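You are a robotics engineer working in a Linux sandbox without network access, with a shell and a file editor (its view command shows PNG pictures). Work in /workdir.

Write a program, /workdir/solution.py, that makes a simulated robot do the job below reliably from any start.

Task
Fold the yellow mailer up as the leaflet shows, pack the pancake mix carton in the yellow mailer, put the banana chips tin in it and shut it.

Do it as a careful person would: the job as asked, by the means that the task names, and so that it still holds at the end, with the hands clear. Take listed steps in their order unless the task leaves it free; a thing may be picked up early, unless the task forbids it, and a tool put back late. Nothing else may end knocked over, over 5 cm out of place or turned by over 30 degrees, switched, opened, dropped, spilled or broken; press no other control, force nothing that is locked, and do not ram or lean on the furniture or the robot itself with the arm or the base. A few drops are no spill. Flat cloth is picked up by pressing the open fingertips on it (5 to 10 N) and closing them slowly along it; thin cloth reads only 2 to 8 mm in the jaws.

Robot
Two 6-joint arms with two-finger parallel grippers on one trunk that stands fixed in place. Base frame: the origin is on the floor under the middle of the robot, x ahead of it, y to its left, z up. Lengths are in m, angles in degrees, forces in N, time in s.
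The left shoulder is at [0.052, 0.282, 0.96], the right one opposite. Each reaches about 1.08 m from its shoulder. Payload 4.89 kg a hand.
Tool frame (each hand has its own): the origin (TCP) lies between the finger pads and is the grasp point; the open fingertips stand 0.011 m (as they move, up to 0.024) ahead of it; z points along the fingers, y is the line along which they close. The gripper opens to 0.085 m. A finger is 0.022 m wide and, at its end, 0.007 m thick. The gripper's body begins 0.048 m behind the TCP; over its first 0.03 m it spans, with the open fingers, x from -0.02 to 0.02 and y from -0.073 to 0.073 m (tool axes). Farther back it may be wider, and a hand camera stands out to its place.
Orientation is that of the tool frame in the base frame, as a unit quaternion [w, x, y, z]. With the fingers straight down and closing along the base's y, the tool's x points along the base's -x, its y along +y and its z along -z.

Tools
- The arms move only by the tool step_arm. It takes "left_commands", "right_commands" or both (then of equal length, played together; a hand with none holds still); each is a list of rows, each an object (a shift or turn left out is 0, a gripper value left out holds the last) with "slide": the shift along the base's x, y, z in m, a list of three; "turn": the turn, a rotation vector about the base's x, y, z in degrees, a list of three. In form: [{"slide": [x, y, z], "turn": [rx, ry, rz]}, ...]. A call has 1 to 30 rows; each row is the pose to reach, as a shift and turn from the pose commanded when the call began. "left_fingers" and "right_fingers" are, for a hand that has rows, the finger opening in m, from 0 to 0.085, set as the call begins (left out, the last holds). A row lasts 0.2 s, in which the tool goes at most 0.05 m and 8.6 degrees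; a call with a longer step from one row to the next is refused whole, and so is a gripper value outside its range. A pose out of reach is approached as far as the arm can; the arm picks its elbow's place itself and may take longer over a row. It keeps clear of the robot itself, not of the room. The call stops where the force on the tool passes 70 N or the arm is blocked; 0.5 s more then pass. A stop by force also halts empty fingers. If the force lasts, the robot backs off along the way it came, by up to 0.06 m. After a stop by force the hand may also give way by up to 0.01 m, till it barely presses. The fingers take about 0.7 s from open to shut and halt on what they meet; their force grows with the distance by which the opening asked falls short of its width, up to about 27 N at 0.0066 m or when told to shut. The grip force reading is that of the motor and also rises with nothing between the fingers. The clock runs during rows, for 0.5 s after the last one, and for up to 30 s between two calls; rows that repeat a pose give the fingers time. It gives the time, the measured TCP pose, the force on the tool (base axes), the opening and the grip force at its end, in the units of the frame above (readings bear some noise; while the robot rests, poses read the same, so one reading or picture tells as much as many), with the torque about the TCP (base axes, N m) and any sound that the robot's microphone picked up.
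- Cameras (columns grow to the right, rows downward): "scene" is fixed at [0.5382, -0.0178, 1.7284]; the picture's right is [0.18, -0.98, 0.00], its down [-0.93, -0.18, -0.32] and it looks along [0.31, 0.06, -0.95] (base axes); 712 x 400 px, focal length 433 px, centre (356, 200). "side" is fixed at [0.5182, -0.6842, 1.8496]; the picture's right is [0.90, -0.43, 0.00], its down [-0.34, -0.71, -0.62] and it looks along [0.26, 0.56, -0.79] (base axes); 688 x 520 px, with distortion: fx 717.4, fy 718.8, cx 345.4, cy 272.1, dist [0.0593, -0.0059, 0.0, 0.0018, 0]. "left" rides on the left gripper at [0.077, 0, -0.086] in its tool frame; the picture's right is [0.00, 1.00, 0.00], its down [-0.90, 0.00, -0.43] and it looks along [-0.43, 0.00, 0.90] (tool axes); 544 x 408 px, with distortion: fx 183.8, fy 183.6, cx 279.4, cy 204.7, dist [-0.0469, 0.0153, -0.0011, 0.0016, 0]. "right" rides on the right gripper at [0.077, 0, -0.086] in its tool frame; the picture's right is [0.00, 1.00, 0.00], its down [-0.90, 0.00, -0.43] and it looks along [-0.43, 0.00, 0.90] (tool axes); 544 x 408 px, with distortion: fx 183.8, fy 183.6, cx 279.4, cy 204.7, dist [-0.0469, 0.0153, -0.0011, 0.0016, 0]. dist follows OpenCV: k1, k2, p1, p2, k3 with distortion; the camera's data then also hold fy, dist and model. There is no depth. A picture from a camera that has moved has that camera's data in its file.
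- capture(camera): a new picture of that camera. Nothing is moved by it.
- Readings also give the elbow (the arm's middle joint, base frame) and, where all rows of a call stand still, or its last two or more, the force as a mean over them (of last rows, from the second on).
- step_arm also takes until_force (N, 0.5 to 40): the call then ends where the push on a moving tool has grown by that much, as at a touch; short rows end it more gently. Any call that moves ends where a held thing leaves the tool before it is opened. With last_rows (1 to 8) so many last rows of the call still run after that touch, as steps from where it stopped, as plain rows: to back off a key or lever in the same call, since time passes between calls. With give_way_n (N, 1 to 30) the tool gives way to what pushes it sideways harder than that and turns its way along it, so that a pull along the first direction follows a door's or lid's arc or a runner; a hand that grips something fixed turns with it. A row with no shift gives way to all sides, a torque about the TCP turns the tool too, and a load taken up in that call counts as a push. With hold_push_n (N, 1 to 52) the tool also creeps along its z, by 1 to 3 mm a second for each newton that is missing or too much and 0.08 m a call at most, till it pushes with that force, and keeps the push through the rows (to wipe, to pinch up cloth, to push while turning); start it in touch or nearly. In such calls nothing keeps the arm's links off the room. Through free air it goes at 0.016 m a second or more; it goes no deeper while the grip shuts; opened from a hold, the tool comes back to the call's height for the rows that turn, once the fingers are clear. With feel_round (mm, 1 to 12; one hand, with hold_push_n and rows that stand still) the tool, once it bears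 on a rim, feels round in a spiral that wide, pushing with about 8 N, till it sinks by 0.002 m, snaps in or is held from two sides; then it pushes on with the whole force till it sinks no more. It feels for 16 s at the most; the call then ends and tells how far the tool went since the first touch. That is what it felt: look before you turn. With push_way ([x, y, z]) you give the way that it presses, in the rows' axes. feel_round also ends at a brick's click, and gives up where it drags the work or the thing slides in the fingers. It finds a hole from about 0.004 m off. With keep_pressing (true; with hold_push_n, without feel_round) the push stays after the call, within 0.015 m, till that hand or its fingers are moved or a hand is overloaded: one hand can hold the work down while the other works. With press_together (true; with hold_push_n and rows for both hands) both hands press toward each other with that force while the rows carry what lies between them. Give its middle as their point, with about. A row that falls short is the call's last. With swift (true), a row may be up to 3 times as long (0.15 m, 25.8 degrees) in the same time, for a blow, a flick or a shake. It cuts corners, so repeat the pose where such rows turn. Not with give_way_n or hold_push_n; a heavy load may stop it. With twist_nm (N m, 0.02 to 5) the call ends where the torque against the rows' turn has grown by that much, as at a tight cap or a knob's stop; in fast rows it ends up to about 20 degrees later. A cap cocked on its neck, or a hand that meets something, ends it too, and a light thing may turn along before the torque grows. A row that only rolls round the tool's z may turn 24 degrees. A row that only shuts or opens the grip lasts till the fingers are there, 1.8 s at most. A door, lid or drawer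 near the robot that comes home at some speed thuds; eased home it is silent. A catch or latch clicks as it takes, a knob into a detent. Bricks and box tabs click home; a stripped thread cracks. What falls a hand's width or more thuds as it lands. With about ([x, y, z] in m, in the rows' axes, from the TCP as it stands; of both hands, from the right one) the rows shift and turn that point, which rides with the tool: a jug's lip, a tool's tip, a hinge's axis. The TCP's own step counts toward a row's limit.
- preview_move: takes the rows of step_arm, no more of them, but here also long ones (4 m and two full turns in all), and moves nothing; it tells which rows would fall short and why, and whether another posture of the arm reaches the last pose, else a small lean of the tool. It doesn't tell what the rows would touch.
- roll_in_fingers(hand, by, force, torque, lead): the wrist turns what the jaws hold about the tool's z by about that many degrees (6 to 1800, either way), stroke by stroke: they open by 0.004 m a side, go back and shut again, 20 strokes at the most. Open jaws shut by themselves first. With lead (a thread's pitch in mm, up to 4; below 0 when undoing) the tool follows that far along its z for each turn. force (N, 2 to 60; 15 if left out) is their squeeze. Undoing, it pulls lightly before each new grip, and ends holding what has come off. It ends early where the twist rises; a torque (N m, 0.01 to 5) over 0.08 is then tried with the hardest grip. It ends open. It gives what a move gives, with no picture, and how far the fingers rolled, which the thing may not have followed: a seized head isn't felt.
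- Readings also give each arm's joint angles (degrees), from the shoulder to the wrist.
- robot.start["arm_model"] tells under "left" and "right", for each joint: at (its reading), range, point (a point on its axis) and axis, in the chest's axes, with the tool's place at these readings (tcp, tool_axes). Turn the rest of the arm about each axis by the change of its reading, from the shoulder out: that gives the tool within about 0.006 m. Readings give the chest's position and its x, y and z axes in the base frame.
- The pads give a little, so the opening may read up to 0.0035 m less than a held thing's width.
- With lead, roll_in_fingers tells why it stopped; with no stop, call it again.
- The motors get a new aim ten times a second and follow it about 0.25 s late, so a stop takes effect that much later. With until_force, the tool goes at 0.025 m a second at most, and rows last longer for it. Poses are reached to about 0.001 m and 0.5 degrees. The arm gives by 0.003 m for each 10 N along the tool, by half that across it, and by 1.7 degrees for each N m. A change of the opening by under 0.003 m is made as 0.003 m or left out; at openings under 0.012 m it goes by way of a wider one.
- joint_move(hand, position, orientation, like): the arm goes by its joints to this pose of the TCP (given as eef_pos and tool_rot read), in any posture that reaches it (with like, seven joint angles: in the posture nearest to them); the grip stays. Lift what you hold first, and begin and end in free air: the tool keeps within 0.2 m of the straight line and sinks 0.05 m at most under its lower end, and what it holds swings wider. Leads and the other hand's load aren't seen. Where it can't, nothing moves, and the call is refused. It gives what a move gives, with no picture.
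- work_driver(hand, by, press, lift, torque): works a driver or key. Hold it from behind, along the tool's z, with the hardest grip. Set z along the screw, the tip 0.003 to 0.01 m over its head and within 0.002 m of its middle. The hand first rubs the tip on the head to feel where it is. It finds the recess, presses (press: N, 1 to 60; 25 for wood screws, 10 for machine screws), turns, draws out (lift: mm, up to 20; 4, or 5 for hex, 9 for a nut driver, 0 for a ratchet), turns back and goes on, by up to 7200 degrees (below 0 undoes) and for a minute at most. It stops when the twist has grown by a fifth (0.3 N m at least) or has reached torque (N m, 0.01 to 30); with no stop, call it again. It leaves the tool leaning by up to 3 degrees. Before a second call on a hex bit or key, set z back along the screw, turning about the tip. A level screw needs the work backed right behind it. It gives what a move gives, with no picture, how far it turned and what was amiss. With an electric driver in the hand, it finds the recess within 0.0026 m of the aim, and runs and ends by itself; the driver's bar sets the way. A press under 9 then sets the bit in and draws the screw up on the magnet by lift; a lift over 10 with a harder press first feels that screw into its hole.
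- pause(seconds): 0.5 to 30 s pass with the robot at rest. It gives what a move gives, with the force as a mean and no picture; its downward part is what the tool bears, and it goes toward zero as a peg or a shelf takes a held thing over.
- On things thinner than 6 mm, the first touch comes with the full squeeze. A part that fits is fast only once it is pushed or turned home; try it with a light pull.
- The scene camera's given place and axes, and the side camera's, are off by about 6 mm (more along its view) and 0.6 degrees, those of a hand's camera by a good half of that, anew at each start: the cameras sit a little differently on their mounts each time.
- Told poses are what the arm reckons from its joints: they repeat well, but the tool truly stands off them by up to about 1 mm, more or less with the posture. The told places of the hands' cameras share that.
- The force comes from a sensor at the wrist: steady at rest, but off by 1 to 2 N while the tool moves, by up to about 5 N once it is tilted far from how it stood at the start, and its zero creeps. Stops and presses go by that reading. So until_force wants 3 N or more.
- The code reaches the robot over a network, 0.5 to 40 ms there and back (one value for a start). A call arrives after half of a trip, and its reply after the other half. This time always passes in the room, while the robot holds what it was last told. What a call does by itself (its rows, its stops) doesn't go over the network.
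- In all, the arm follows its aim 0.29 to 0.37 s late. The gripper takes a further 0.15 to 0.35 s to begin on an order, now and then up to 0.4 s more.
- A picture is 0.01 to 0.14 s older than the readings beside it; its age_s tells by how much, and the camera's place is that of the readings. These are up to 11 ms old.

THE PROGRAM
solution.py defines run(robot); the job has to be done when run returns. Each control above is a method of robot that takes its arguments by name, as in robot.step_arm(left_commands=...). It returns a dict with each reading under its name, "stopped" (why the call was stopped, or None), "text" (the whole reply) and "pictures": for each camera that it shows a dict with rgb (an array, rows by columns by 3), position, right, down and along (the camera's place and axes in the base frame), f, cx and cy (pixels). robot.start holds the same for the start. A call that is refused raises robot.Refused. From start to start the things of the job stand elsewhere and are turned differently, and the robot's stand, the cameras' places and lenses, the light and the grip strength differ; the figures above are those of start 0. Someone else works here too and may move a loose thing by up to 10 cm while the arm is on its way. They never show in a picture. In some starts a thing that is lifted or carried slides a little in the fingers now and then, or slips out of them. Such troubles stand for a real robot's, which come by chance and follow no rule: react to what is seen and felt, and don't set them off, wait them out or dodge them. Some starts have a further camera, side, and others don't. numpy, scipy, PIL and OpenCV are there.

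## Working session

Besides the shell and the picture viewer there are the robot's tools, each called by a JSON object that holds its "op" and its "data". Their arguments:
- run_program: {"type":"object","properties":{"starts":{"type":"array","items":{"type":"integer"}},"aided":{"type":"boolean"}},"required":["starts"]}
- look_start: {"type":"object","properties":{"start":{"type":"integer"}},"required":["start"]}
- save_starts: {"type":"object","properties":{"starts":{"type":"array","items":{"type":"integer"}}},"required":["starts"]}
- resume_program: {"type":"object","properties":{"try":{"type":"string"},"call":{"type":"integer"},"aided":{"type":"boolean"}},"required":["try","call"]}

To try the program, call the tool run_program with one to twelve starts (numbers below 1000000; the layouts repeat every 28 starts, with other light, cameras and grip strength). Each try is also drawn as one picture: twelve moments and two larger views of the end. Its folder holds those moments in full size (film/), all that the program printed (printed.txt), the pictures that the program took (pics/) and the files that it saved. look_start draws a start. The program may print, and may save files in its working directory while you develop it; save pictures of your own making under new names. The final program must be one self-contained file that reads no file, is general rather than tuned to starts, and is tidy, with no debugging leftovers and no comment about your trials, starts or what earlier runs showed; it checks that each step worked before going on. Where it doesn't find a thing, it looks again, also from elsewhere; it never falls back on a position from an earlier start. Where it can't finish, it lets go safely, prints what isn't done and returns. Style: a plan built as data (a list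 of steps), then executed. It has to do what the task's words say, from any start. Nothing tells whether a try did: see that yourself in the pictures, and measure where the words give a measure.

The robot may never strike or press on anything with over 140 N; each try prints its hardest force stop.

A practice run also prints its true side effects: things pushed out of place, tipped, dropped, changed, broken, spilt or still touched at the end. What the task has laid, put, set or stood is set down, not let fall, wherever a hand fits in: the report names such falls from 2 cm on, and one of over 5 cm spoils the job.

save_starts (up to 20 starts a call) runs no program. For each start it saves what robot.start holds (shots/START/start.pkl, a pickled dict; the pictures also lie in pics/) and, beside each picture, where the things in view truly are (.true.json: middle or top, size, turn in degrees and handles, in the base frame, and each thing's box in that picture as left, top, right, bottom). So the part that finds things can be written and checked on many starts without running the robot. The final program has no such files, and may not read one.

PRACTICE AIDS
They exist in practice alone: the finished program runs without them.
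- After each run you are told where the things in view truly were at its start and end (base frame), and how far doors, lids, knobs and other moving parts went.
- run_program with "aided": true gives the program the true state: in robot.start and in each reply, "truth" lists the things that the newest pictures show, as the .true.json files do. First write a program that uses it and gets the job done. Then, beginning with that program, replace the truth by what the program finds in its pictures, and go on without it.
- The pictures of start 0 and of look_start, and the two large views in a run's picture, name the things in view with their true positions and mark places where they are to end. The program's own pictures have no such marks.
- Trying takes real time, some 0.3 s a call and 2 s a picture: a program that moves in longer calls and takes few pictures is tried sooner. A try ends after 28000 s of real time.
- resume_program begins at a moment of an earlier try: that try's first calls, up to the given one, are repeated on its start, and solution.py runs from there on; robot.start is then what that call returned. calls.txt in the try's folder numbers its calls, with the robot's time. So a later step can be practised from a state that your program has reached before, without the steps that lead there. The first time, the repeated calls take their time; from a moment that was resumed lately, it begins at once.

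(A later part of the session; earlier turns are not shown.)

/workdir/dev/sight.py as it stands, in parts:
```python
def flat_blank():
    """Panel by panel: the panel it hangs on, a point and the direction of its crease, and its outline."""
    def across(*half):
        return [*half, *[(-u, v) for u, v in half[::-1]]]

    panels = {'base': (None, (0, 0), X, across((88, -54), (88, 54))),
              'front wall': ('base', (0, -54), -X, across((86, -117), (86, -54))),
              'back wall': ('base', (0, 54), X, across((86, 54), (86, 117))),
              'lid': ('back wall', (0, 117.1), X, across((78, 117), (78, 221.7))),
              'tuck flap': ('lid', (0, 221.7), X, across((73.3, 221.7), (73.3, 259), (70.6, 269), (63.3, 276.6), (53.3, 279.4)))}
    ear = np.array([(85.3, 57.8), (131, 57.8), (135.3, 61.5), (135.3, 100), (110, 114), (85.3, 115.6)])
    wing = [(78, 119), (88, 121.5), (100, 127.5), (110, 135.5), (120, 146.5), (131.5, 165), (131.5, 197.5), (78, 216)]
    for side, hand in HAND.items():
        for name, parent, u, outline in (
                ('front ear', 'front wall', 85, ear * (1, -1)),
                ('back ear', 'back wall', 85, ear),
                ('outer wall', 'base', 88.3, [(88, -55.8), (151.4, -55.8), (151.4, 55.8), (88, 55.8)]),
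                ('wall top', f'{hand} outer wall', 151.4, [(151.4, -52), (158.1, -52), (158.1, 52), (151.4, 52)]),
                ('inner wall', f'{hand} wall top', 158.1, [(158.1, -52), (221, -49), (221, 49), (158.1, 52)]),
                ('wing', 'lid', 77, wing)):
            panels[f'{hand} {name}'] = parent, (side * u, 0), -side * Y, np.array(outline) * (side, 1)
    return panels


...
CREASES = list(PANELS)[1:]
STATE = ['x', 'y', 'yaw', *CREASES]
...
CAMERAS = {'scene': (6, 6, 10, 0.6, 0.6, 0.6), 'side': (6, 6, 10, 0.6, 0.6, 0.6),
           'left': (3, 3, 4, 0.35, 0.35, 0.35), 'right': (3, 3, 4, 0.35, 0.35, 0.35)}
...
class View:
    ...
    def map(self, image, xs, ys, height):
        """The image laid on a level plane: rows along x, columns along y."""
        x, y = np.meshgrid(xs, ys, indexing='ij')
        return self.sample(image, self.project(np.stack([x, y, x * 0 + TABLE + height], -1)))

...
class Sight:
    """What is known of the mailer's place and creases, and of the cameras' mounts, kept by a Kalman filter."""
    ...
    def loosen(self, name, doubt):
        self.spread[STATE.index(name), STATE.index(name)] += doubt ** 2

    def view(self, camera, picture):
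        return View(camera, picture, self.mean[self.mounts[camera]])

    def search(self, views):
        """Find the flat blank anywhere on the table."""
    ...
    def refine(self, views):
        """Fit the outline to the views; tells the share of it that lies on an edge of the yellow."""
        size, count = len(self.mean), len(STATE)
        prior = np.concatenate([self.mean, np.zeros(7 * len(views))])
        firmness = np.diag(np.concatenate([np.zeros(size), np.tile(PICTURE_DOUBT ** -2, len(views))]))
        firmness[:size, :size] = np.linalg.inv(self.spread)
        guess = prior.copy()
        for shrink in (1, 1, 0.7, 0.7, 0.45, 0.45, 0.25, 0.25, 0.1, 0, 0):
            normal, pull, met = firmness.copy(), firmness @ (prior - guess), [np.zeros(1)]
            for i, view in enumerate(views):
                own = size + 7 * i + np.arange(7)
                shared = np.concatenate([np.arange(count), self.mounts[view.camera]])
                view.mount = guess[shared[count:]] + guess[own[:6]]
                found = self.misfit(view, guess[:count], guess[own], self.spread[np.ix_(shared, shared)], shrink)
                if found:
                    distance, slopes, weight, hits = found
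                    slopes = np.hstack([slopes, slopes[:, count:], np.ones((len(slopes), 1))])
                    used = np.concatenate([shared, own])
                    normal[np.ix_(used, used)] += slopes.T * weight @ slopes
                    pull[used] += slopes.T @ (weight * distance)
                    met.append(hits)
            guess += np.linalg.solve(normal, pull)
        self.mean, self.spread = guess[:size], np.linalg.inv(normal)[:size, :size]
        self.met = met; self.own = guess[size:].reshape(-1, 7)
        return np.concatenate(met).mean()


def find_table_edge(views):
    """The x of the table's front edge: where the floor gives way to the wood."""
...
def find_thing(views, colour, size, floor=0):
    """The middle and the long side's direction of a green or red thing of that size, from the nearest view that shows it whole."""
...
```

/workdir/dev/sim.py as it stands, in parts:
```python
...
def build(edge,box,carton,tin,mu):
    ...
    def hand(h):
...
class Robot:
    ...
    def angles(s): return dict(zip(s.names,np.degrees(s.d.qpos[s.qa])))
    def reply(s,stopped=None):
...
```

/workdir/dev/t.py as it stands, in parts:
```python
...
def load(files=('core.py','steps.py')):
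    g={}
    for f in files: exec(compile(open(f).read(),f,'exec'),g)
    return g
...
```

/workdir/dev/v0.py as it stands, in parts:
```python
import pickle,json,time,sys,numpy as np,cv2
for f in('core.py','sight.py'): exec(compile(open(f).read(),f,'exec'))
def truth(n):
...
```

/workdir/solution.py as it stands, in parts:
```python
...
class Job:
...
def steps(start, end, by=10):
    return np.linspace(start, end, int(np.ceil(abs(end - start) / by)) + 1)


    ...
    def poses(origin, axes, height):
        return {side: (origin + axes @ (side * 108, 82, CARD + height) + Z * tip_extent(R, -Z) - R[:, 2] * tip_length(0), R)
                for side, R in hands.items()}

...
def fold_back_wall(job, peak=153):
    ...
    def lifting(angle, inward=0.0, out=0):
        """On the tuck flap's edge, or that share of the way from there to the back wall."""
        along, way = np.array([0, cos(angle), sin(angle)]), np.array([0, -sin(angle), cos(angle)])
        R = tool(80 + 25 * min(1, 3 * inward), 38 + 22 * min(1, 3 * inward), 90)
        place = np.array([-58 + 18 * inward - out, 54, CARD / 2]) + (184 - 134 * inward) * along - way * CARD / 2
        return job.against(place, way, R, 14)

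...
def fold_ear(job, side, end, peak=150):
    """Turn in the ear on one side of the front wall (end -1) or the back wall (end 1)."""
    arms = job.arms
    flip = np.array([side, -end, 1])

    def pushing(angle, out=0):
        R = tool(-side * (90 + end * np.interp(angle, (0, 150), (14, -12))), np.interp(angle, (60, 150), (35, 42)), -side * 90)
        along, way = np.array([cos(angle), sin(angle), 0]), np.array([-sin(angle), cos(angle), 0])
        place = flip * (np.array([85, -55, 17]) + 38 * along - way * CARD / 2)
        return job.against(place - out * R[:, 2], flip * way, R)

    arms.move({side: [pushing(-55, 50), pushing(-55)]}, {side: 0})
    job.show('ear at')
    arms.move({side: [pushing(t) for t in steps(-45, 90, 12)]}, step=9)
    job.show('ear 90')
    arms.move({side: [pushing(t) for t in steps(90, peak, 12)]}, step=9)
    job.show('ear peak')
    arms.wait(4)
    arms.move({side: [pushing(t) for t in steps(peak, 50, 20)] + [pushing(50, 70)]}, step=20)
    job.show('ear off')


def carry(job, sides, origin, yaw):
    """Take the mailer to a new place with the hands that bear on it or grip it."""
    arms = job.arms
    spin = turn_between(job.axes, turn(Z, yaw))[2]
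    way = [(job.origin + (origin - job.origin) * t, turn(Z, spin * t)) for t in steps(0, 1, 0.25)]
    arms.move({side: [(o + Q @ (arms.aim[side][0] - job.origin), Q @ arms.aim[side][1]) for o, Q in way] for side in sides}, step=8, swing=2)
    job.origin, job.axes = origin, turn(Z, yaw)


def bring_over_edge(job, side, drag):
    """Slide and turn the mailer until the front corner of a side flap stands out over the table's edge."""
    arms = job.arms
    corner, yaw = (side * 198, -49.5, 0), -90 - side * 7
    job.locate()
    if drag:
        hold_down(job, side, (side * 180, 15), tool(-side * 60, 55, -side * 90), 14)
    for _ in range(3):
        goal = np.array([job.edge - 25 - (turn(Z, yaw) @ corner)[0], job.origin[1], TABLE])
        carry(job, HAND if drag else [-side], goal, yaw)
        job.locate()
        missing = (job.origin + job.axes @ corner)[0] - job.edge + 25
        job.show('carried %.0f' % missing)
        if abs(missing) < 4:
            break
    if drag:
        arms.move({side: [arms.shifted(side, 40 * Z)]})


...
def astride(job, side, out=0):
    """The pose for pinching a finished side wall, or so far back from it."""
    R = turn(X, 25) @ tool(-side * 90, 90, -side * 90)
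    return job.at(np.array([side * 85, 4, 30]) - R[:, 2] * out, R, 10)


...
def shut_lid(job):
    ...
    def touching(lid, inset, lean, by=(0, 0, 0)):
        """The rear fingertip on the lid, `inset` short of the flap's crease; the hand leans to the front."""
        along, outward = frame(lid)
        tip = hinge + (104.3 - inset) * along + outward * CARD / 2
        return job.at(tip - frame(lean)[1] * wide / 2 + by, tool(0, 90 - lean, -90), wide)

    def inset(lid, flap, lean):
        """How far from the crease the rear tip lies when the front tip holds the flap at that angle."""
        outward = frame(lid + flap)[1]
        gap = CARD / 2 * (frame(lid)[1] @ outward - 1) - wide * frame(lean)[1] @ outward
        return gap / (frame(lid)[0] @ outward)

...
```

View /workdir/m.png

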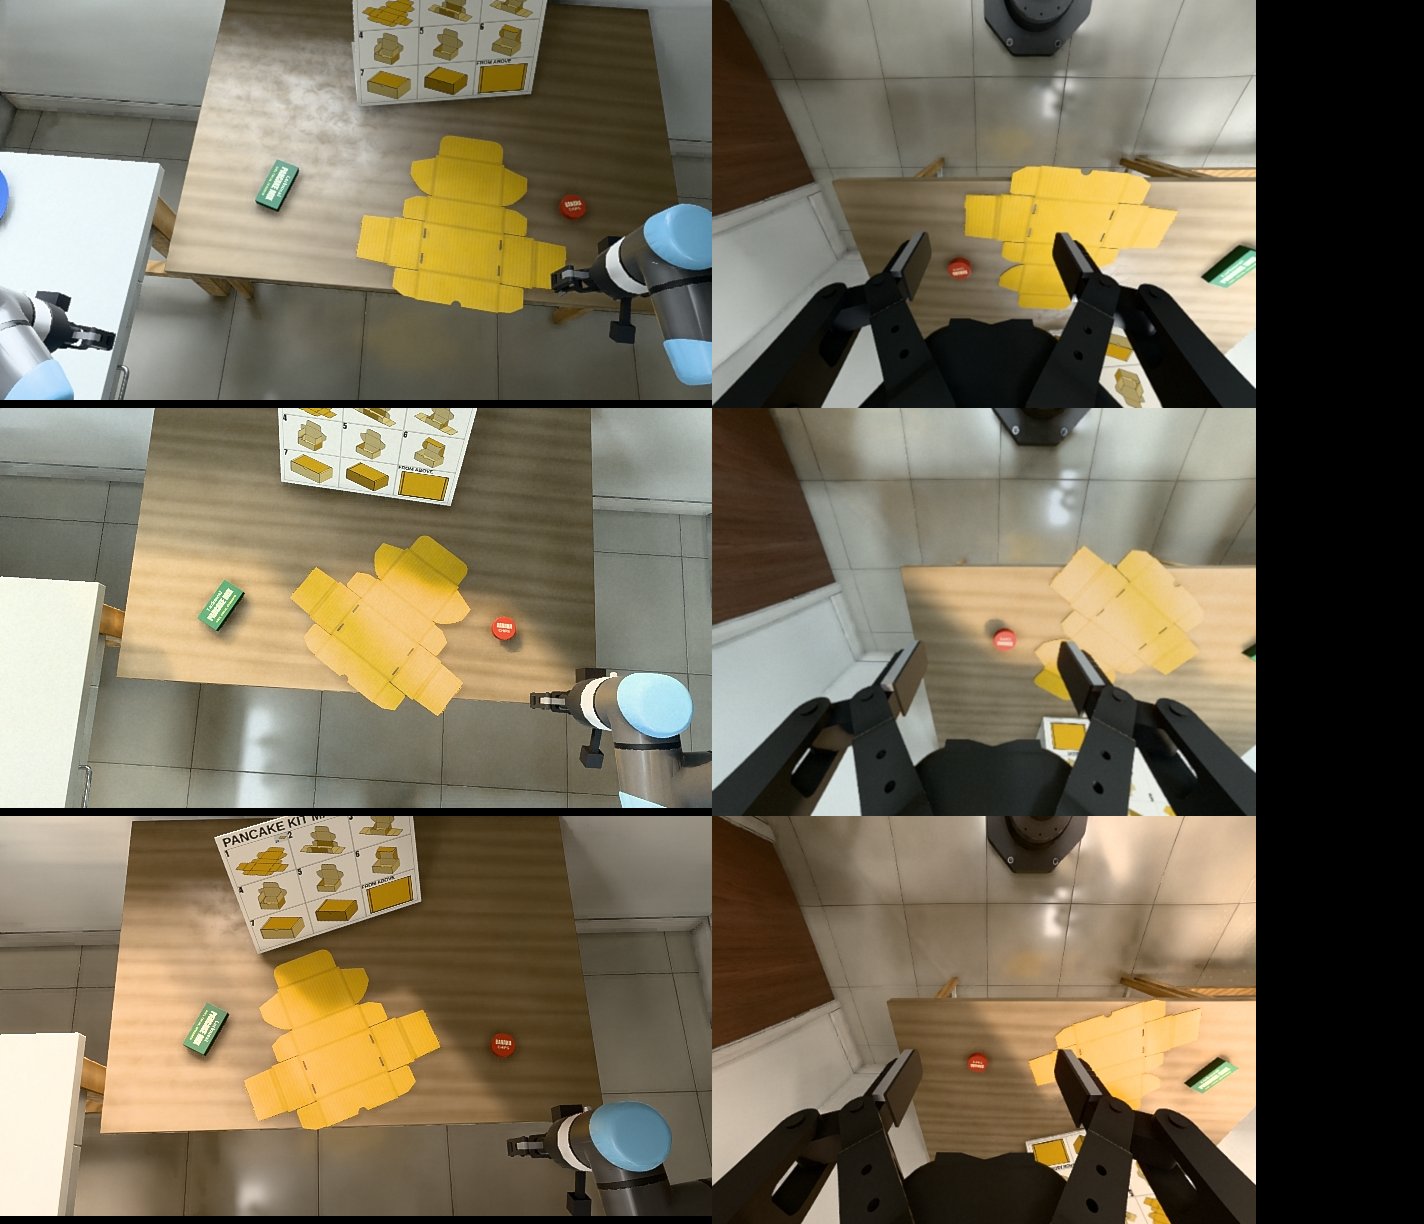

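```bash
cd /workdir/dev; mkdir -p old; cp core.py steps.py sight.py main.py old/; cat > core.py <<'E'
"""Fold a roll-end mailer from its flat blank, pack a carton and a tin in it and shut it.

Lengths are in mm and angles in degrees. The mailer's frame has its origin on the table under the
middle of the base, x towards its right side wall and y towards its back wall. Sides, and the hands
that work there, are 1 for right and -1 for left. Card springs back by about two fifths of a fold,
so every crease is bent well past its final angle and held there for a while.
"""
import copy
from collections import namedtuple

import cv2
import numpy as np
from scipy.spatial.transform import Rotation

X, Y, Z = np.eye(3)
TABLE = 740.0
CARD = 2.9
HAND = {1: 'right', -1: 'left'}

Thing = namedtuple('Thing', 'name colour size')
CARTON = Thing('pancake mix carton', 'green', (110, 55, 20))
TIN = Thing('banana chips tin', 'red', (54, 54, 18))


class Trouble(Exception):
    """A step did not work."""


def require(fine, complaint):
    if not fine:
        raise Trouble(complaint)


def sin(deg):
    return np.sin(np.radians(deg))


def cos(deg):
    return np.cos(np.radians(deg))


def unit(v):
    return np.asarray(v, float) / np.linalg.norm(v)


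def sweep(start, end, by=10):
    return np.linspace(start, end, int(np.ceil(abs(end - start) / by)) + 1)


def turn(axis, deg):
    return cv2.Rodrigues(unit(axis) * np.radians(float(deg)))[0]


def turn_between(R0, R1):
    return Rotation.from_matrix(R1 @ R0.T).as_rotvec(degrees=True)


SQUARE = turn(Z, -90)


# ---------------------------------------------------------------- hands

def tool(heading, dip, roll=0):
    """Fingers pointing along a heading (0 to the back, 90 to the right), dip degrees below level.

    With no roll the camera is on the under side; a positive roll brings it round to the fingers' right.
    """
    level = np.array([[0, -1, 0], [0, 0, 1], [-1, 0, 0]], float)
    return turn(Z, -heading) @ turn(X, -dip) @ level @ turn(Z, -roll)


def tip_length(opening):
    """How far the fingertips stand ahead of the tool's origin."""
    return np.sqrt(57.5 ** 2 - (opening / 2 - 5.7) ** 2) - 33


def tip_extent(R, way, depth=7):
    """How far the last `depth` mm of the shut fingers stand out from the middle of their tips along `way`."""
    x, y, z = R.T @ way
    return max(a * abs(x) + b * abs(y) + c * z for a, b, c in ((9.7, 3.9, 0), (11, 5.4, -2), (11, 6.3, -depth)))


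class Arms:
    """Moves the hands; a pose is a place and the tool's axes, a path a list of poses."""

    def __init__(self, robot):
        self.robot = robot
        self.reply = robot.start
        self.aim = {side: self.pose(side) for side in HAND}
        self.clicks = 0

    def read(self, side, name):
        return np.array(self.reply[f'{HAND[side]}_{name}'])

    def pose(self, side):
        return self.read(side, 'eef_pos') * 1000, Rotation.from_quat(np.roll(self.read(side, 'tool_rot'), -1)).as_matrix()

    def force(self, side):
        return self.read(side, 'mean force' if f'{HAND[side]}_mean force' in self.reply else 'wrist_force')

    def opening(self, side):
        return float(self.read(side, 'gripper_width')) * 1000

    def shifted(self, side, by):
        p, R = self.aim[side]
        return p + by, R

    def rows(self, side, path, step, swing):
        p, R = self.aim[side]
        rows = []
        for q, Q in path:
            w = turn_between(R, Q)
            n = max(1, int(np.ceil(max(np.linalg.norm(q - p) / step, np.linalg.norm(w) / swing) - 1e-6)))
            rows += [(p + (q - p) * i / n, cv2.Rodrigues(np.radians(w) * i / n)[0] @ R) for i in range(1, n + 1)]
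            p, R = q, Q
        return rows

    def attempt(self, paths, fingers=(), step=45, swing=8.4, **options):
        """Go along the paths, setting the fingers' openings on the way; tells why if that ends early."""
        fingers = dict(fingers)
        paths = {**{side: [self.aim[side]] * 4 for side in fingers}, **paths}
        rows = {side: self.rows(side, path, step, swing) for side, path in paths.items()}
        count = max(map(len, rows.values()))
        for first in range(0, count, 30):
            call = dict(options)
            for side, own in rows.items():
                p, R = self.aim[side]
                part = [own[min(i, len(own) - 1)] for i in range(first, min(first + 30, count))]
                call[f'{HAND[side]}_commands'] = [
                    {'slide': ((q - p) / 1000).tolist(), 'turn': turn_between(R, Q).tolist()} for q, Q in part]
                if side in fingers:
                    call[f'{HAND[side]}_fingers'] = fingers.pop(side) / 1000
            self.reply = self.robot.step_arm(**call)
            self.clicks += self.reply['text'].count('click')
            self.aim.update({side: own[min(first + 30, len(own)) - 1] for side, own in rows.items()})
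            short = any(np.linalg.norm(self.pose(side)[0] - self.aim[side][0]) > 25 for side in rows)
            if self.reply['stopped'] or short:
                self.aim.update({side: self.pose(side) for side in rows})
                return self.reply['stopped'] or 'a hand fell short of its place'
        return None

    def move(self, paths, fingers=(), **options):
        why = self.attempt(paths, fingers, **options)
        require(not why, why)

    def set_fingers(self, side, opening):
        self.move({}, {side: opening})

    def wait(self, seconds):
        self.reply = self.robot.pause(seconds=seconds)

    def press(self, free, newtons):
        """Lower the hands, whose readings in free air are given, until each bears down with so many newtons."""
        for _ in range(5):
            missing = {side: newtons - (self.force(side) - zero)[2] for side, zero in free.items()}
            if all(abs(short) < 1 + 0.12 * newtons for short in missing.values()):
                return
            self.move({side: [self.shifted(side, -Z * np.clip(short / 3, -5, 5))] * 2 for side, short in missing.items()}, step=3)
        require(max(missing.values()) < newtons / 2, 'a hand finds nothing to bear on')


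# ---------------------------------------------------------------- eyes
E
python3 - <<'E'
s=open('sight.py').read()
s=s.replace("        self.met = met; self.own = guess[size:].reshape(-1, 7)\n","")
open('sight.py','w').write(s.lstrip('\n').join(['\n','']))
E
cat > job.py <<'E'


class Job:
    """The hands, the cameras and what they have found."""

    def __init__(self, robot):
        self.robot, self.arms, self.sight = robot, Arms(robot), Sight()
        self.cameras = [camera for camera in CAMERAS if camera != 'side' or camera in robot.start['pictures']]
        self.views, self.edge, self.lane = [], None, None

    @property
    def origin(self):
        return np.array([self.sight['x'], self.sight['y'], TABLE])

    @property
    def axes(self):
        return turn(Z, self.sight['yaw'])

    def angle(self, crease):
        return self.sight[crease]

    def look(self):
        self.views = [self.sight.view(camera, self.robot.capture(camera=camera)['pictures'][camera]) for camera in self.cameras]
        return self.views

    def expect(self, angles, doubt=8):
        for crease, angle in angles.items():
            self.sight.expect(crease, angle, doubt)

    def moved_to(self, origin, spin):
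        for name, value, doubt in zip(STATE, (*origin[:2], self.sight['yaw'] + spin), (6, 4, 1.5)):
            self.sight.expect(name, value, doubt)

    def locate(self, drift=2):
        for name, doubt in zip(STATE, (drift, drift, drift / 2)):
            self.sight.loosen(name, doubt)
        return self.sight.refine(self.look())

    def at(self, place, R, opening=0):
        """The pose with the middle of the fingertips at a place of the mailer's frame."""
        return self.origin + self.axes @ (np.asarray(place, float) - R[:, 2] * tip_length(opening)), self.axes @ R

    def against(self, place, way, R, depth=7):
        """The pose at which the shut fingers, pushing along `way`, meet a face at that place."""
        return self.at(place - way * tip_extent(R, way, depth), R)

    def come_near(self, ways, fingers=()):
        """Take hands along `ways()` to the mailer and look, going after it if it is no longer where it was."""
        for _ in range(4):
            aimed_at, paths = self.origin, ways()
            self.arms.move(paths, fingers)
            self.locate()
            if np.linalg.norm(self.origin - aimed_at) < 10:
                return
            self.arms.move({side: [self.arms.shifted(side, 100 * Z)] for side in paths})
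        raise Trouble('the mailer does not stay in place')

    def find(self, thing, floor=0):
        return find_thing(self.views, thing.colour, np.array(thing.size), floor)
E
cat > steps.py <<'E'


# ---------------------------------------------------------------- folding

def survey(job):
    """Find the blank, the table's edge and a lane between the things; two close looks also true up the cameras."""
    arms, sight = job.arms, job.sight
    sight.search(job.look())
    sight.refine(job.views)
    places = [job.find(thing) for thing in (CARTON, TIN)]
    for heading in (0, 110):
        arms.move({side: [(job.origin + (20, -side * 130, 190), SQUARE @ tool(-side * heading, 90))] for side in HAND}, {1: 85, -1: 85})
        job.locate(0)
    job.edge = find_table_edge([view for view in job.views if view.camera in HAND.values()])
    right, left = sorted(place[0][1] for place in places)
    job.lane = np.clip(np.clip(20, right + 265, left - 290) if left - right > 555 else (left + right) / 2 - 12, -20, 160)


def hold_down(job, side, place, R, newtons, way_in=()):
    """Press the mailer onto the table with the shut fingers."""
    arms = job.arms
    spot = np.array([*place, CARD])
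    job.come_near(lambda: {side: [*(job.at(point, R) for point in way_in), job.against(spot + 25 * Z, -Z, R)]}, {side: 0})
    arms.move({side: [job.against(spot + 8 * Z, -Z, R)]})
    free = arms.force(side)
    arms.move({side: [job.against(spot - newtons / 4 * Z, -Z, R)]}, step=4)
    arms.press({side: free}, newtons)


def square_up(job):
    """With a finger on each back ear, slide the blank until its front crease lies along the table's edge."""
    arms = job.arms
    goal = np.array([job.edge + 50, job.lane, TABLE])
    hands = {side: SQUARE @ tool(-side * 35, 60) for side in HAND}

    def over_ears(height, origin=None, axes=None):
        origin, axes = (job.origin, job.axes) if origin is None else (origin, axes)
        return {side: [(origin + axes @ (side * 108, 82, CARD + height) + Z * tip_extent(R, -Z) - R[:, 2] * tip_length(0), R)]
                for side, R in hands.items()}

    for _ in range(5):
        job.come_near(lambda: over_ears(70), {1: 0, -1: 0})
        spin = turn_between(job.axes, SQUARE)[2]
        if np.all(np.abs(job.origin - goal) < (3.5, 15, 1)) and abs(spin) < 2:
            return
        arms.move(over_ears(8))
        free = {side: arms.force(side) for side in HAND}
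        arms.move(over_ears(-2), step=4)
        arms.press(free, 8)
        sunk = {side: arms.aim[side][0] - path[0][0] for side, path in over_ears(0).items()}
        way = [over_ears(0, job.origin + (goal - job.origin) * t, turn(Z, spin * t) @ job.axes) for t in sweep(0, 1, 0.1)]
        arms.move({side: [(poses[side][0][0] + sunk[side], hands[side]) for poses in way] for side in HAND}, step=15)
        arms.move({side: [arms.shifted(side, 12 * Z)] for side in HAND})
        job.moved_to(goal, spin)
    raise Trouble('the blank does not come square to the edge')


def fold_back_wall(job, peak=158):
    """Tip the blank over the table's edge to get a finger under its far end, and swing that up and over."""
    arms = job.arms
    holder, pusher = tool(0, 19), tool(80, 38, 90)
    front, low = np.array([30, -104, 12.0]), np.array([-58, 238, 2.0])

    def lifting(angle, inward=0.0, out=0):
        """On the tuck flap's edge, or that share of the way from there to the back wall."""
        along, way = np.array([0, cos(angle), sin(angle)]), np.array([0, -sin(angle), cos(angle)])
        R = tool(80 + 25 * min(1, 3 * inward), 38 + 22 * min(1, 3 * inward), 90)
        place = np.array([-58 + 18 * inward - out, 54, CARD / 2]) + (184 - 134 * inward) * along - way * CARD / 2
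        return job.against(place, way, R, 14)

    job.come_near(lambda: {1: [job.at((30, -130, 110), holder), job.against(front + 10 * Z, -Z, holder)],
                           -1: [job.at((-150, 200, 120), pusher), job.against(low - 32 * X + 20 * Z, -Z, pusher)]}, {1: 0, -1: 0})
    arms.move({1: [job.against(front, -Z, holder)], -1: [job.against(low - 32 * X, -Z, pusher)]}, step=10)
    arms.move({1: [job.against(front - 16.5 * Z, -Z, holder)]}, step=4)
    arms.move({-1: [job.against(low, -Z, pusher)]}, step=15)
    arms.move({1: [job.against(front, -Z, holder)]}, step=5)
    job.expect({'back wall': 3, 'lid': 2}, 2)
    hold_down(job, 1, (15, -20), holder, 26)
    arms.move({-1: [lifting(t) for t in sweep(5, 25)]}, step=12)
    arms.move({-1: [lifting(t) for t in sweep(35, 135)]}, step=35)
    job.expect({'back wall': 130, 'lid': 9}, 4)
    job.locate()
    arms.move({-1: [lifting(135, t) for t in sweep(0, 1, 0.12)]}, step=20)
    arms.move({-1: [lifting(t, 1) for t in sweep(135, peak, 5)]}, step=5)
    arms.wait(8)
    arms.move({-1: [lifting(t, 1) for t in sweep(peak, 132)] + [lifting(132, t) for t in sweep(1, 0, 0.12)]}, step=20)
    arms.move({-1: [lifting(t) for t in sweep(132, 80)] + [lifting(80, out=50)]}, step=35)
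    job.expect({'back wall': 90, 'right back ear': -26, 'left back ear': -26})
    job.expect({'lid': 1, 'tuck flap': 0}, 2)
    job.locate()
    arms.move({1: [arms.shifted(1, 30 * Z), job.at((30, -150, 60), holder)]}, step=30)


def fold_front_wall(job, peak=159):
    """Pull the front wall out over the table's edge, then swing it up and over from beneath."""
    arms = job.arms
    holder, pusher = tool(90, 41, 90), tool(0, 45)
    hinge = np.array([24, -54, CARD / 2])

    def lifting(angle):
        along, way = np.array([0, -cos(angle), sin(angle)]), np.array([0, sin(angle), cos(angle)])
        if angle < 45:
            return job.at(hinge + 62.5 * along - way * CARD / 2 + pusher @ (11, 0, 13 + (45 - angle) / 9), pusher)
        return job.at(hinge + 49.5 * along - way * CARD / 2 + pusher @ (11, 0, 0), pusher)

    hold_down(job, -1, (-62, 25), holder, 28, [(-200, 10, 150), (-110, 15, 60)])
    for _ in range(4):
        missing = (job.origin + job.axes @ (198, -49.5, 0))[0] - job.edge + 25
        if abs(missing) < 3:
            break
        arms.move({-1: [arms.shifted(-1, -X * (missing + 3 * np.sign(missing))), arms.shifted(-1, -X * missing)]}, step=8)
        job.moved_to(job.origin - X * missing, 0)
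        job.locate()
    arms.move({1: [job.at((30, -150, 30), pusher), job.at((30, -135, -25), pusher), lifting(-8)]})
    arms.move({1: [lifting(t) for t in sweep(0, 30)]}, step=6)
    arms.move({1: [lifting(t) for t in sweep(30, peak)]}, step=12)
    arms.wait(8)
    arms.move({1: [lifting(t) for t in sweep(peak, 60)] + [job.at((150, -130, 80), pusher)]}, step=20)
    job.expect({'front wall': 92, 'back wall': 87, 'right front ear': -37, 'left front ear': -37})
    job.locate()
    arms.move({-1: [arms.shifted(-1, 22 * Z)]}, step=10)
    hold_down(job, -1, (-58, 5), holder, 26)
    job.locate()


def fold_ear(job, side, end, peak=150):
    """Turn in the ear on one side of the front wall (end -1) or the back wall (end 1)."""
    arms = job.arms
    flip = np.array([side, -end, 1])
    wall = 'front' if end < 0 else 'back'

    def pushing(angle, out=0):
        R = tool(-side * (90 + end * np.interp(angle, (0, 150), (14, -12))), np.interp(angle, (60, 150), (35, 42)), -side * 90)
        along, way = np.array([cos(angle), sin(angle), 0]), np.array([-sin(angle), cos(angle), 0])
        place = flip * (np.array([85, -55, 17]) + 38 * along - way * CARD / 2)
        return job.against(place - out * R[:, 2], flip * way, R)

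    arms.move({side: [pushing(-55, 50), pushing(-55)]}, {side: 0})
    arms.move({side: [pushing(t) for t in sweep(-45, peak, 12)]}, step=9)
    arms.wait(4)
    arms.move({side: [pushing(t) for t in sweep(peak, 50, 20)] + [pushing(50, 70)]}, step=20)
    job.expect({f'{HAND[side]} {wall} ear': 87})
    job.sight.loosen(f'{wall} wall', 4)
    job.locate(1)


def carry(job, sides, origin, yaw):
    """Take the mailer to a new place with the hands that bear on it or grip it."""
    arms = job.arms
    spin = turn_between(job.axes, turn(Z, yaw))[2]
    way = [(job.origin + (origin - job.origin) * t, turn(Z, spin * t)) for t in sweep(0, 1, 0.25)]
    arms.move({side: [(o + Q @ (arms.aim[side][0] - job.origin), Q @ arms.aim[side][1]) for o, Q in way] for side in sides},
              step=8, swing=2)
    job.moved_to(origin, spin)
    job.locate()


def bring_over_edge(job, side, movers):
    """Slide and turn the mailer until the front corner of a side flap stands out over the table's edge."""
    corner, yaw = (side * 198, -49.5, 0), -90 - side * 7
    if side in movers:
        hold_down(job, side, (side * 180, 15), tool(-side * 60, 55, -side * 90), 14)
    for _ in range(4):
        carry(job, movers, np.array([job.edge - 25 - (turn(Z, yaw) @ corner)[0], job.origin[1], TABLE]), yaw)
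        if abs((job.origin + job.axes @ corner)[0] - job.edge + 25) < 4:
            break
    if side in movers:
        job.arms.move({side: [job.arms.shifted(side, 40 * Z)]})
        job.locate()


def raise_side_wall(job, side):
    """Swing a side flap up by its front corner and leave it standing half raised."""
    arms = job.arms
    R = tool(0, 45, -side * 90)

    def lifting(angle, out=0):
        along, way = np.array([side * cos(angle), 0, sin(angle)]), np.array([-side * sin(angle), 0, cos(angle)])
        return job.against(np.array([side * 88.3, -38 - out, CARD / 2]) + 110 * along - way * CARD / 2, way, R, 14)

    arms.move({side: [job.at((side * 198, -80, 60), R), lifting(-6, 35), lifting(-6)]})
    arms.move({side: [lifting(t) for t in sweep(0, 30)]}, step=10)
    arms.move({side: [lifting(t) for t in sweep(30, 92)]}, step=20)
    arms.wait(3)
    arms.move({side: [lifting(t) for t in sweep(92, 35)] + [lifting(35, 40)]}, step=25)
    job.expect({f'{HAND[side]} outer wall': 47})
    job.expect({f'{HAND[side]} wall top': 1, f'{HAND[side]} inner wall': 1}, 1.5)
    job.locate(3)


def roll_side_wall(job, side):
    """Stand the outer wall against one finger, roll the inner wall over with the other and pinch it home."""
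    arms = job.arms
    wide, outside = 58, 90.2
    upright = tool(-side * 90, 90, -side * 90)

    def inner_tip(u, z, dip, opening=wide):
        place = (side * (u + opening / 2 * sin(dip)), 0, z - opening / 2 * cos(dip))
        return job.at(place, tool(-side * 90, dip, -side * 90), opening)

    def rising(angle, back=0):
        r = np.interp(angle, (50, 90), (116, 106)) + back
        return inner_tip(88.3 + r * cos(angle) + 6 * sin(angle), CARD / 2 + r * sin(angle) - 6 * cos(angle),
                         np.interp(angle, (50, 90), (42, 30)))

    def rolling(angle):
        u, z = 88.3 - 44 * sin(angle) + 2.5 * cos(angle), 64.5 + 44 * cos(angle) + 1.5 * sin(angle)
        return inner_tip(u, z, max(30, np.degrees(np.arcsin(max(0, outside - u) / wide))))

    arms.move({side: [rising(36, 45), rising(36)]}, {side: wide})
    arms.move({side: [rising(t) for t in sweep(36, 90)]}, step=20)
    arms.move({side: [rolling(t) for t in sweep(10, 90)]}, step=9)
    arms.move({side: [inner_tip(outside - wide * sin(dip), np.interp(dip, (52, 90), (66, 40)), dip)
                      for dip in sweep(58, 90, 8)]}, step=9)
    arms.clicks = 0
    for opening, z in ((46, 33), (34, 27), (23, 22), (13, 22)):
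        arms.move({side: [inner_tip(outside + 0.5 - opening, z, 90, opening)] * 2}, {side: opening})
    for k in range(1, 9):
        arms.move({side: [job.at((side * (84.2 + 0.9 * k), 0, 22 - 1.2 * k), tool(-side * 90, 90 + 2 * k, -side * 90), 13)] * 2})
        if arms.clicks >= 2:
            break
    arms.move({side: [job.at((side * 85, 0, 22), upright, 30)]}, {side: 30})
    require(arms.clicks >= 2, 'the tabs did not click into their slots')
    arms.move({side: [job.at((side * 85, -5, 82), upright, 30)]})
    arms.move({side: [job.at((side * 83, -5, 73), upright)] * 3}, {side: 0})
    arms.move({side: [job.at((side * 83, -5, 58), upright)] * 8}, step=5)
    arms.move({side: [job.at((side * 85, -5, 80), upright)]})
    job.expect({f'{HAND[side]} {part}': 90 for part in ('outer wall', 'front ear', 'back ear')}, 0.5)
    job.expect({f'{HAND[side]} wall top': 86, f'{HAND[side]} inner wall': 94, 'front wall': 88.5, 'back wall': 88.5}, 1.5)
    job.locate()


def astride(job, side, out=0):
    """The pose for pinching a finished side wall, or so far back from it."""
    R = turn(X, 25) @ tool(-side * 90, 90, -side * 90)
    return job.at(np.array([side * 85, 4, 30]) - R[:, 2] * out, R, 10)


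def change_hands(job):
    """Hold the mailer by its finished right wall, which frees the left hand."""
    arms = job.arms
    arms.move({1: [astride(job, 1, 60)] * 3}, {1: 32})
    arms.move({1: [astride(job, 1)]})
    free = arms.force(1)
    arms.set_fingers(1, 0)
    require(6 < arms.opening(1) < 14, 'the right wall is not between the fingers')
    arms.press({1: free}, 12)
    arms.move({-1: [arms.shifted(-1, 30 * Z), job.at((-190, -10, 110), tool(90, 41, 90))]})
    job.locate()


def slide_back(job):
    """Slide the tray in from the table's edge and let go of it."""
    arms = job.arms
    arms.move({-1: [job.at((-200, -60, 150), tool(90, 90, 90))]})
    carry(job, [1], np.array([job.edge + 66, max(job.lane, 40), TABLE]), -90)
    arms.move({1: [astride(job, 1)] * 3}, {1: 30})
    arms.move({1: [astride(job, 1, 70), job.at((200, -60, 150), tool(-90, 90, -90), 30)]})
    job.locate()


# ---------------------------------------------------------------- packing

def pick_up(job, thing, squeeze, tips):
    """Take a thing from the table across its width, with the fingertips so far up its sides; tells which hand has it."""
    arms = job.arms
    job.look()
    middle, yaw = job.find(thing)
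    side = 1 if middle[1] < job.origin[1] else -1

    def above(height):
        heading = (yaw + side * 135 + 90) % 180 - 90 - side * 135 if thing is CARTON else 180
        return middle + Z * (height + tip_length(thing.size[1])), turn(Z, heading) @ np.diag([1, -1, -1])

    arms.move({side: [above(150), above(70)]}, {side: 80})
    job.look()
    middle, yaw = job.find(thing)
    arms.move({side: [above(40)]})
    arms.move({side: [above(tips)]}, step=15)
    arms.set_fingers(side, thing.size[1] - squeeze)
    arms.move({side: [above(110)]}, step=30)
    job.look()
    return side


def pack_carton(job):
    arms = job.arms
    side = pick_up(job, CARTON, 2, 10)
    R, spot = turn(X, 7) @ tool(-side * 90, 90), np.array([0, 3, 25.0])

    def held(by, back=0):
        return job.at(spot + by - R[:, 2] * back, R, 55)

    arms.move({side: [held((side * 180, 0, 85))]}, step=35)
    job.locate()
    arms.move({side: [held(-14 * Y, 70)]}, step=35)
    arms.move({side: [held(-2 * Y, 20), held(0)]}, step=12)
    arms.set_fingers(side, 60)
    arms.move({side: [held(-2 * Y, 20), held(-14 * Y, 70), held((side * 220, -60, 125))]}, step=30)
    job.locate(4)


def pack_tin(job):
    arms = job.arms
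    side = pick_up(job, TIN, 4, 4)
    R, spot = tool(0, 90), np.array([0, -6, 28.0])

    def held(by):
        return job.at(spot + by, R, 54)

    arms.move({side: [held((side * 180, 0, 85))]}, step=35)
    job.locate()
    arms.move({side: [held((0, -15, 70)), held(25 * Z)]}, step=35)
    arms.move({side: [held(0)]}, step=8)
    arms.set_fingers(side, 64)
    arms.move({side: [held((0, -8, 60)), held((side * 220, -55, 120))]}, step=30)
    job.locate()


# ---------------------------------------------------------------- shutting

def fold_wing(job, side, peak=170):
    """Turn in one of the lid's wings while the other hand holds the front wall."""
    arms = job.arms
    holder, H = -side, tool(side * 90, 78)
    grip, flip = np.array([holder * 8, -54.5, 36.0]), np.array([side, 1, 1])

    def pushing(angle, out=0):
        R = tool(-side * np.interp(angle, (0, 60, 160), (110, 90, 35)), 30, -side * 90)
        along, way = np.array([cos(angle), -sin(angle), 0]), np.array([-sin(angle), -cos(angle), 0])
        place = flip * (np.array([77, 56, 106]) + 39 * along - way * CARD / 2)
        return job.against(place - out * R[:, 2], flip * way, R)

    job.come_near(lambda: {holder: [job.at(grip - H[:, 2] * 70, H, 24)]}, {holder: 24})
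    arms.move({holder: [job.at(grip, H, 3)]}, step=25)
    free = arms.force(holder)
    arms.set_fingers(holder, 0)
    arms.press({holder: free}, 20)
    arms.move({side: [pushing(-25, 50), pushing(-25)]}, {side: 0})
    arms.move({side: [pushing(t) for t in sweep(-15, peak, 12)]}, step=9)
    arms.wait(7)
    arms.move({side: [pushing(t) for t in sweep(peak, 60, 20)] + [pushing(60, 80)]}, step=20)
    job.expect({f'{HAND[side]} wing': 95})
    job.expect({'lid': -1}, 2)
    job.locate()
    arms.move({holder: [job.at(grip, H, 3)] * 3}, {holder: 24})
    arms.move({holder: [job.at(grip - H[:, 2] * 60, H, 24), job.at((holder * 220, -60, 150), H, 24)]})
    job.locate()


def hold_corner(job):
    """Lay the right hand's fingers on the front corner of the right wall, clear of the lid's way."""
    arms = job.arms
    R, spot = tool(-90, 6, 180), np.array([81, -49, 66.0])
    job.come_near(lambda: {1: [job.against(spot + (120, 0, 70), -Z, tool(-90, 45, -90)), job.against(spot + (50, 0, 30), -Z, R)]}, {1: 0})
    arms.move({1: [job.against(spot + 8 * Z, -Z, R)]})
    free = arms.force(1)
    arms.move({1: [job.against(spot - 5 * Z, -Z, R)]}, step=4)
    arms.press({1: free}, 22)
    job.locate()


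def fold_tuck_flap(job):
    arms = job.arms
    hinge = np.array([25, 56, 168.8])

    def gripping(angle, out=0, aside=0):
        R = tool(0, 90 - angle, -90)
        return job.at(hinge + aside * X - R[:, 2] * (14 + out), R, 3)

    arms.move({-1: [job.at((-190, -10, 185), tool(0, 90, -90)), gripping(0, 4, -160)]}, {-1: 50})
    arms.move({-1: [gripping(0, 4), gripping(0)]}, step=30)
    arms.set_fingers(-1, 0)
    arms.move({-1: [gripping(t) for t in sweep(0, 95, 7)]})
    arms.wait(3)
    arms.move({-1: [gripping(t) for t in sweep(95, 52, 8)]})
    arms.set_fingers(-1, 30)
    arms.move({-1: [gripping(52, 60)]}, step=25)
    job.expect({'tuck flap': 52})
    job.expect({'lid': 0}, 2)
    job.locate()


def shut_lid(job):
    """Cup the lid and its flap between the open fingers, so that the flap slips in behind the front wall."""
    arms = job.arms
    wide, hinge, tucked = 36, np.array([42, 54.5, 64.5]), 118

    def frame(angle):
        return np.array([0, -sin(angle), cos(angle)]), np.array([0, cos(angle), sin(angle)])

    def touching(lid, inset, lean, by=(0, 0, 0)):
        """The rear fingertip on the lid, `inset` short of the flap's crease; the hand leans to the front."""
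        along, outward = frame(lid)
        tip = hinge + (104.3 - inset) * along + outward * CARD / 2
        return job.at(tip - frame(lean)[1] * wide / 2 + by, tool(0, 90 - lean, -90), wide)

    def inset(lid, flap, lean):
        """How far from the crease the rear tip lies when the front tip holds the flap at that angle."""
        outward = frame(lid + flap)[1]
        gap = CARD / 2 * (frame(lid)[1] @ outward - 1) - wide * frame(lean)[1] @ outward
        return gap / (frame(lid)[0] @ outward)

    def cupping(lid):
        lean = max(0, lid - 35)
        return touching(lid, inset(lid, np.interp(lid, (0, 40), (104, tucked)), lean), lean)

    arms.move({-1: [touching(0, 0, 0, (0, -30, 60)), touching(0, 0, 0, (0, 14, 45))]}, {-1: wide})
    arms.move({-1: [touching(0, 6, 0, 14 * Y), cupping(0)]}, step=6)
    arms.move({-1: [cupping(t) for t in sweep(0, 50, 4)]}, step=8)
    arms.move({-1: [cupping(t) for t in sweep(50, 66, 4)]}, step=8)
    deep = inset(66, tucked, 31)
    arms.move({-1: [touching(t, deep, np.interp(t, (66, 72), (31, -14))) for t in sweep(66, 72, 1)]})
    arms.move({-1: [touching(t, deep, -14) for t in sweep(72, 94, 4)]}, step=5)
    arms.wait(8)
    arms.move({-1: [arms.shifted(-1, 60 * Z)]}, step=10)
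    job.expect({'lid': 91, 'tuck flap': 88, 'right wing': 90, 'left wing': 90}, 3)
    job.locate()


def stand_back(job):
    arms = job.arms
    arms.move({1: [arms.shifted(1, 12 * Z), arms.shifted(1, job.axes @ (80, 0, 80))]}, step=20)
    arms.move({-1: [arms.shifted(-1, job.axes @ (-200, -50, 50))]})
    arms.wait(3)
    job.locate()
E
cat > main.py <<'E'


# ---------------------------------------------------------------- the plan

PLAN = [
    ('find the blank and the things', survey),
    ('square the blank up', square_up),
    ('fold up the back wall', fold_back_wall),
    ('fold up the front wall', fold_front_wall),
    ('turn in the right front ear', fold_ear, 1, -1),
    ('turn in the right back ear', fold_ear, 1, 1),
    ('bring the right flap over the edge', bring_over_edge, 1, (1, -1)),
    ('raise the right wall', raise_side_wall, 1),
    ('roll the right wall over its ears', roll_side_wall, 1),
    ('take hold of the right wall', change_hands),
    ('turn in the left front ear', fold_ear, -1, -1),
    ('turn in the left back ear', fold_ear, -1, 1),
    ('bring the left flap over the edge', bring_over_edge, -1, (1,)),
    ('raise the left wall', raise_side_wall, -1),
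    ('roll the left wall over its ears', roll_side_wall, -1),
    ('slide the tray in from the edge', slide_back),
    ('pack the pancake mix carton', pack_carton),
    ('pack the banana chips tin', pack_tin),
    ("turn in the lid's right wing", fold_wing, 1),
    ("turn in the lid's left wing", fold_wing, -1),
    ('hold the mailer down', hold_corner),
    ('crease the tuck flap', fold_tuck_flap),
    ('shut the lid', shut_lid),
    ('take the hands away', stand_back),
]


def let_go(job):
    """Open the fingers a little and draw the hands back the way they point."""
    arms = job.arms
    for side in HAND:
        arms.aim[side] = arms.pose(side)
        arms.attempt({}, {side: min(85, arms.opening(side) + 15)})
        arms.attempt({side: [arms.shifted(side, -80 * arms.aim[side][1][:, 2])]}, step=15, until_force=15)


def run(robot):
    job = Job(robot)
    for number, (_, action, *arguments) in enumerate(PLAN):
        try:
            action(job, *arguments)
        except (Trouble, robot.Refused) as trouble:
            let_go(job)
            print(f'Stopped, as {trouble}. Not done: ' + '; '.join(step[0] for step in PLAN[number:]) + '.')
            return
    print('The mailer is folded, packed and shut.')
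E
cat > dev.py <<'E'


# ======== development wrapper (not part of the final program)
import inspect, pickle, os, time
np.set_printoptions(precision=1, suppress=True, linewidth=200)
_LOG = open('log.txt', 'w')
def log(*a): print(*a, file=_LOG, flush=True)
_T, _OLD, _N, _REPLIES, _EV = {}, {}, [0], [], []
def _short(n): return ''.join(w[0] for w in n.split()) if ' ' in n else n
def _note(o):
    t = o.get('truth'); got = {}
    if t:
        for x in (t['things'] if isinstance(t, dict) else t): got[x['name'].replace('yellow mailer ', '').replace('lid wing', 'wing')] = x
    _T.update(got); return got
def _where():
    st = [f for f in inspect.stack(0)[2:] if f.function in {s[1].__name__ for s in PLAN}]
    return '%s:%d' % (st[-1].function, st[-1].lineno - globals()[st[-1].function].__code__.co_firstlineno) if st else '?'
def _I(v): return ','.join('%d' % round(x) for x in v)
class _Robot:
    def __init__(s, r): s.r = r; s.start = r.start; s.Refused = r.Refused; s.job = None; _note(r.start)
    def tell(s, o, tag=''):
        _note(o); _REPLIES.append((_where(), {k: v for k, v in o.items() if k != 'pictures'})); j = s.job
        now = {n: round(v['now']) for n, v in _T.items() if 'now' in v}; ch = ' '.join('%s=%d' % (_short(n), v) for n, v in now.items() if abs(v - _OLD.get(n, 0)) > 1)
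        _OLD.update({n: v for n, v in now.items() if abs(v - _OLD.get(n, 0)) > 1}); m = _T.get('yellow mailer')
        e = _I((j.axes.T @ (np.array(m['centre']) * 1000 - j.origin))[:2]) + ' %.0f' % ((m['yaw'] - j.sight['yaw'] + 180) % 360 - 180) + (' tilt%d' % m['tilt'] if m['tilt'] else '') if m else ''
        heard = [l for l in o['text'].split('\n') if 'heard' in l]
        log(' ', _where() + tag, '|', ch, '|', e, 'L' + _I(j.axes.T @ o['left_wrist_force']), 'R' + _I(j.axes.T @ o['right_wrist_force']),
            'w%.1f,%.1f' % (o['left_gripper_width'] * 1000, o['right_gripper_width'] * 1000), *heard, 'STOPPED ' + o['stopped'] if o['stopped'] else '')
        return o
    def step_arm(s, **k): return s.tell(s.r.step_arm(**k))
    def pause(s, **k): return s.tell(s.r.pause(**k), 'w')
    def capture(s, **k):
        o = s.r.capture(**k); s.fresh.update(_note(o)); return o
    def __getattr__(s, n): return getattr(s.r, n)
def _true_state():
    m = _T['yellow mailer']
    return np.array([m['centre'][0] * 1000, m['centre'][1] * 1000, m['yaw'], *[_T[n]['now'] if n in _T else 0 for n in CREASES]])
_look, _locate, _run = Job.look, Job.locate, run
def look(job):
    job.robot.fresh = {}; views = _look(job); _N[0] += 1
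    pics = {v.camera: {**v.picture, 'rgb': cv2.imencode('.png', v.picture['rgb'])[1]} for v in views}
    pickle.dump(dict(tag=_where(), pics=pics, truth=dict(_T), fresh=list(job.robot.fresh), mean=job.sight.mean, spread=job.sight.spread, events=list(_EV), edge=job.edge,
                     aim=job.arms.aim, reply={k: v for k, v in job.arms.reply.items() if k != 'pictures'}), open('look%03d.pkl' % _N[0], 'wb')); _EV.clear()
    return views
def locate(job, *a, **k):
    t0 = time.process_time(); out = _locate(job, *a, **k); s = job.sight
    if _T:
        t = _true_state(); e = s.mean[:len(STATE)] - t; e[2] = (e[2] + 180) % 360 - 180; e[:2] = (job.axes.T @ [*e[:2], 0])[:2]
        log('LOOK', _N[0], _where(), 'err', e[:3], ' '.join('%s%+d(%d)' % (_short(n), round(x), round(s.doubt(n))) for n, x in zip(CREASES, e[3:]) if abs(x) > 2.5), 'fit', '%.2f' % (out or 0), '%.1fs' % (time.process_time() - t0))
        if DRIVE == 'truth':
            s.mean[:len(STATE)] = t
    else:
        log('LOOK', _N[0], _where(), s.mean[:3], ' '.join('%s=%d' % (_short(n), round(x)) for n, x in zip(CREASES, s.mean[3:]) if abs(x - _OLD.get(n, 0)) > 1.5), 'fit', '%.2f' % (out or 0)); _OLD.update(zip(CREASES, s.mean[3:]))
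    return out
Job.look, Job.locate = look, locate
for _n in ('expect', 'loosen'):
    def _w(s, *a, _f=getattr(Sight, _n), _n=_n): _EV.append((_n, *a)); return _f(s, *a)
    setattr(Sight, _n, _w)
_init = Job.__init__
def _ji(job, robot):
    _init(job, robot); robot.job = job
    if RESUME:
        d = pickle.load(open(RESUME[0], 'rb')); job.sight, job.edge, job.lane = Sight(), d['edge'], d['lane']; job.sight.mean, job.sight.spread = d['mean'], d['spread']; job.arms.aim = d['aim']; job.cameras = d['cameras']
Job.__init__ = _ji
def _staged(i, f):
    def g(job, *a):
        pickle.dump(dict(edge=job.edge, lane=job.lane, mean=job.sight.mean, spread=job.sight.spread, aim=job.arms.aim, cameras=job.cameras), open('stage%02d.pkl' % i, 'wb'))
        log('=====', i, f.__name__, a, 'time', job.arms.reply['time_s'], 'edge', job.edge, 'lane', job.lane); return f(job, *a)
    g.__name__ = f.__name__; return g
PLAN = [(s[0], _staged(i, s[1]), *s[2:]) for i, s in enumerate(PLAN)][FIRST:LAST]
def run(robot):
    try: _run(_Robot(robot))
    finally: pickle.dump(_REPLIES, open('replies.pkl', 'wb'))
E
cat > build.sh <<'E'
#!/bin/bash
# build.sh final | build.sh DRIVE [FIRST LAST]
cd /workdir/dev
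cat core.py sight.py job.py steps.py main.py > ../solution.py
if [ "$1" != final ]; then
  echo "DRIVE, FIRST, LAST, RESUME = '$1', ${2:-0}, ${3:-99}, None" >> ../solution.py
  cat dev.py >> ../solution.py
fi
python3 -m py_compile ../solution.py
E
chmod +x build.sh; ./build.sh truth; head -5 sight.py; ls ../runs/017_start20
```

```text
def flat_blank():
    """Panel by panel: the panel it hangs on, a point and the direction of its crease, and its outline."""
    def across(*half):
        return [*half, *[(-u, v) for u, v in half[::-1]]]
calls.txt
film
film.png
log.txt
pics
printed.txt
solution.py
```

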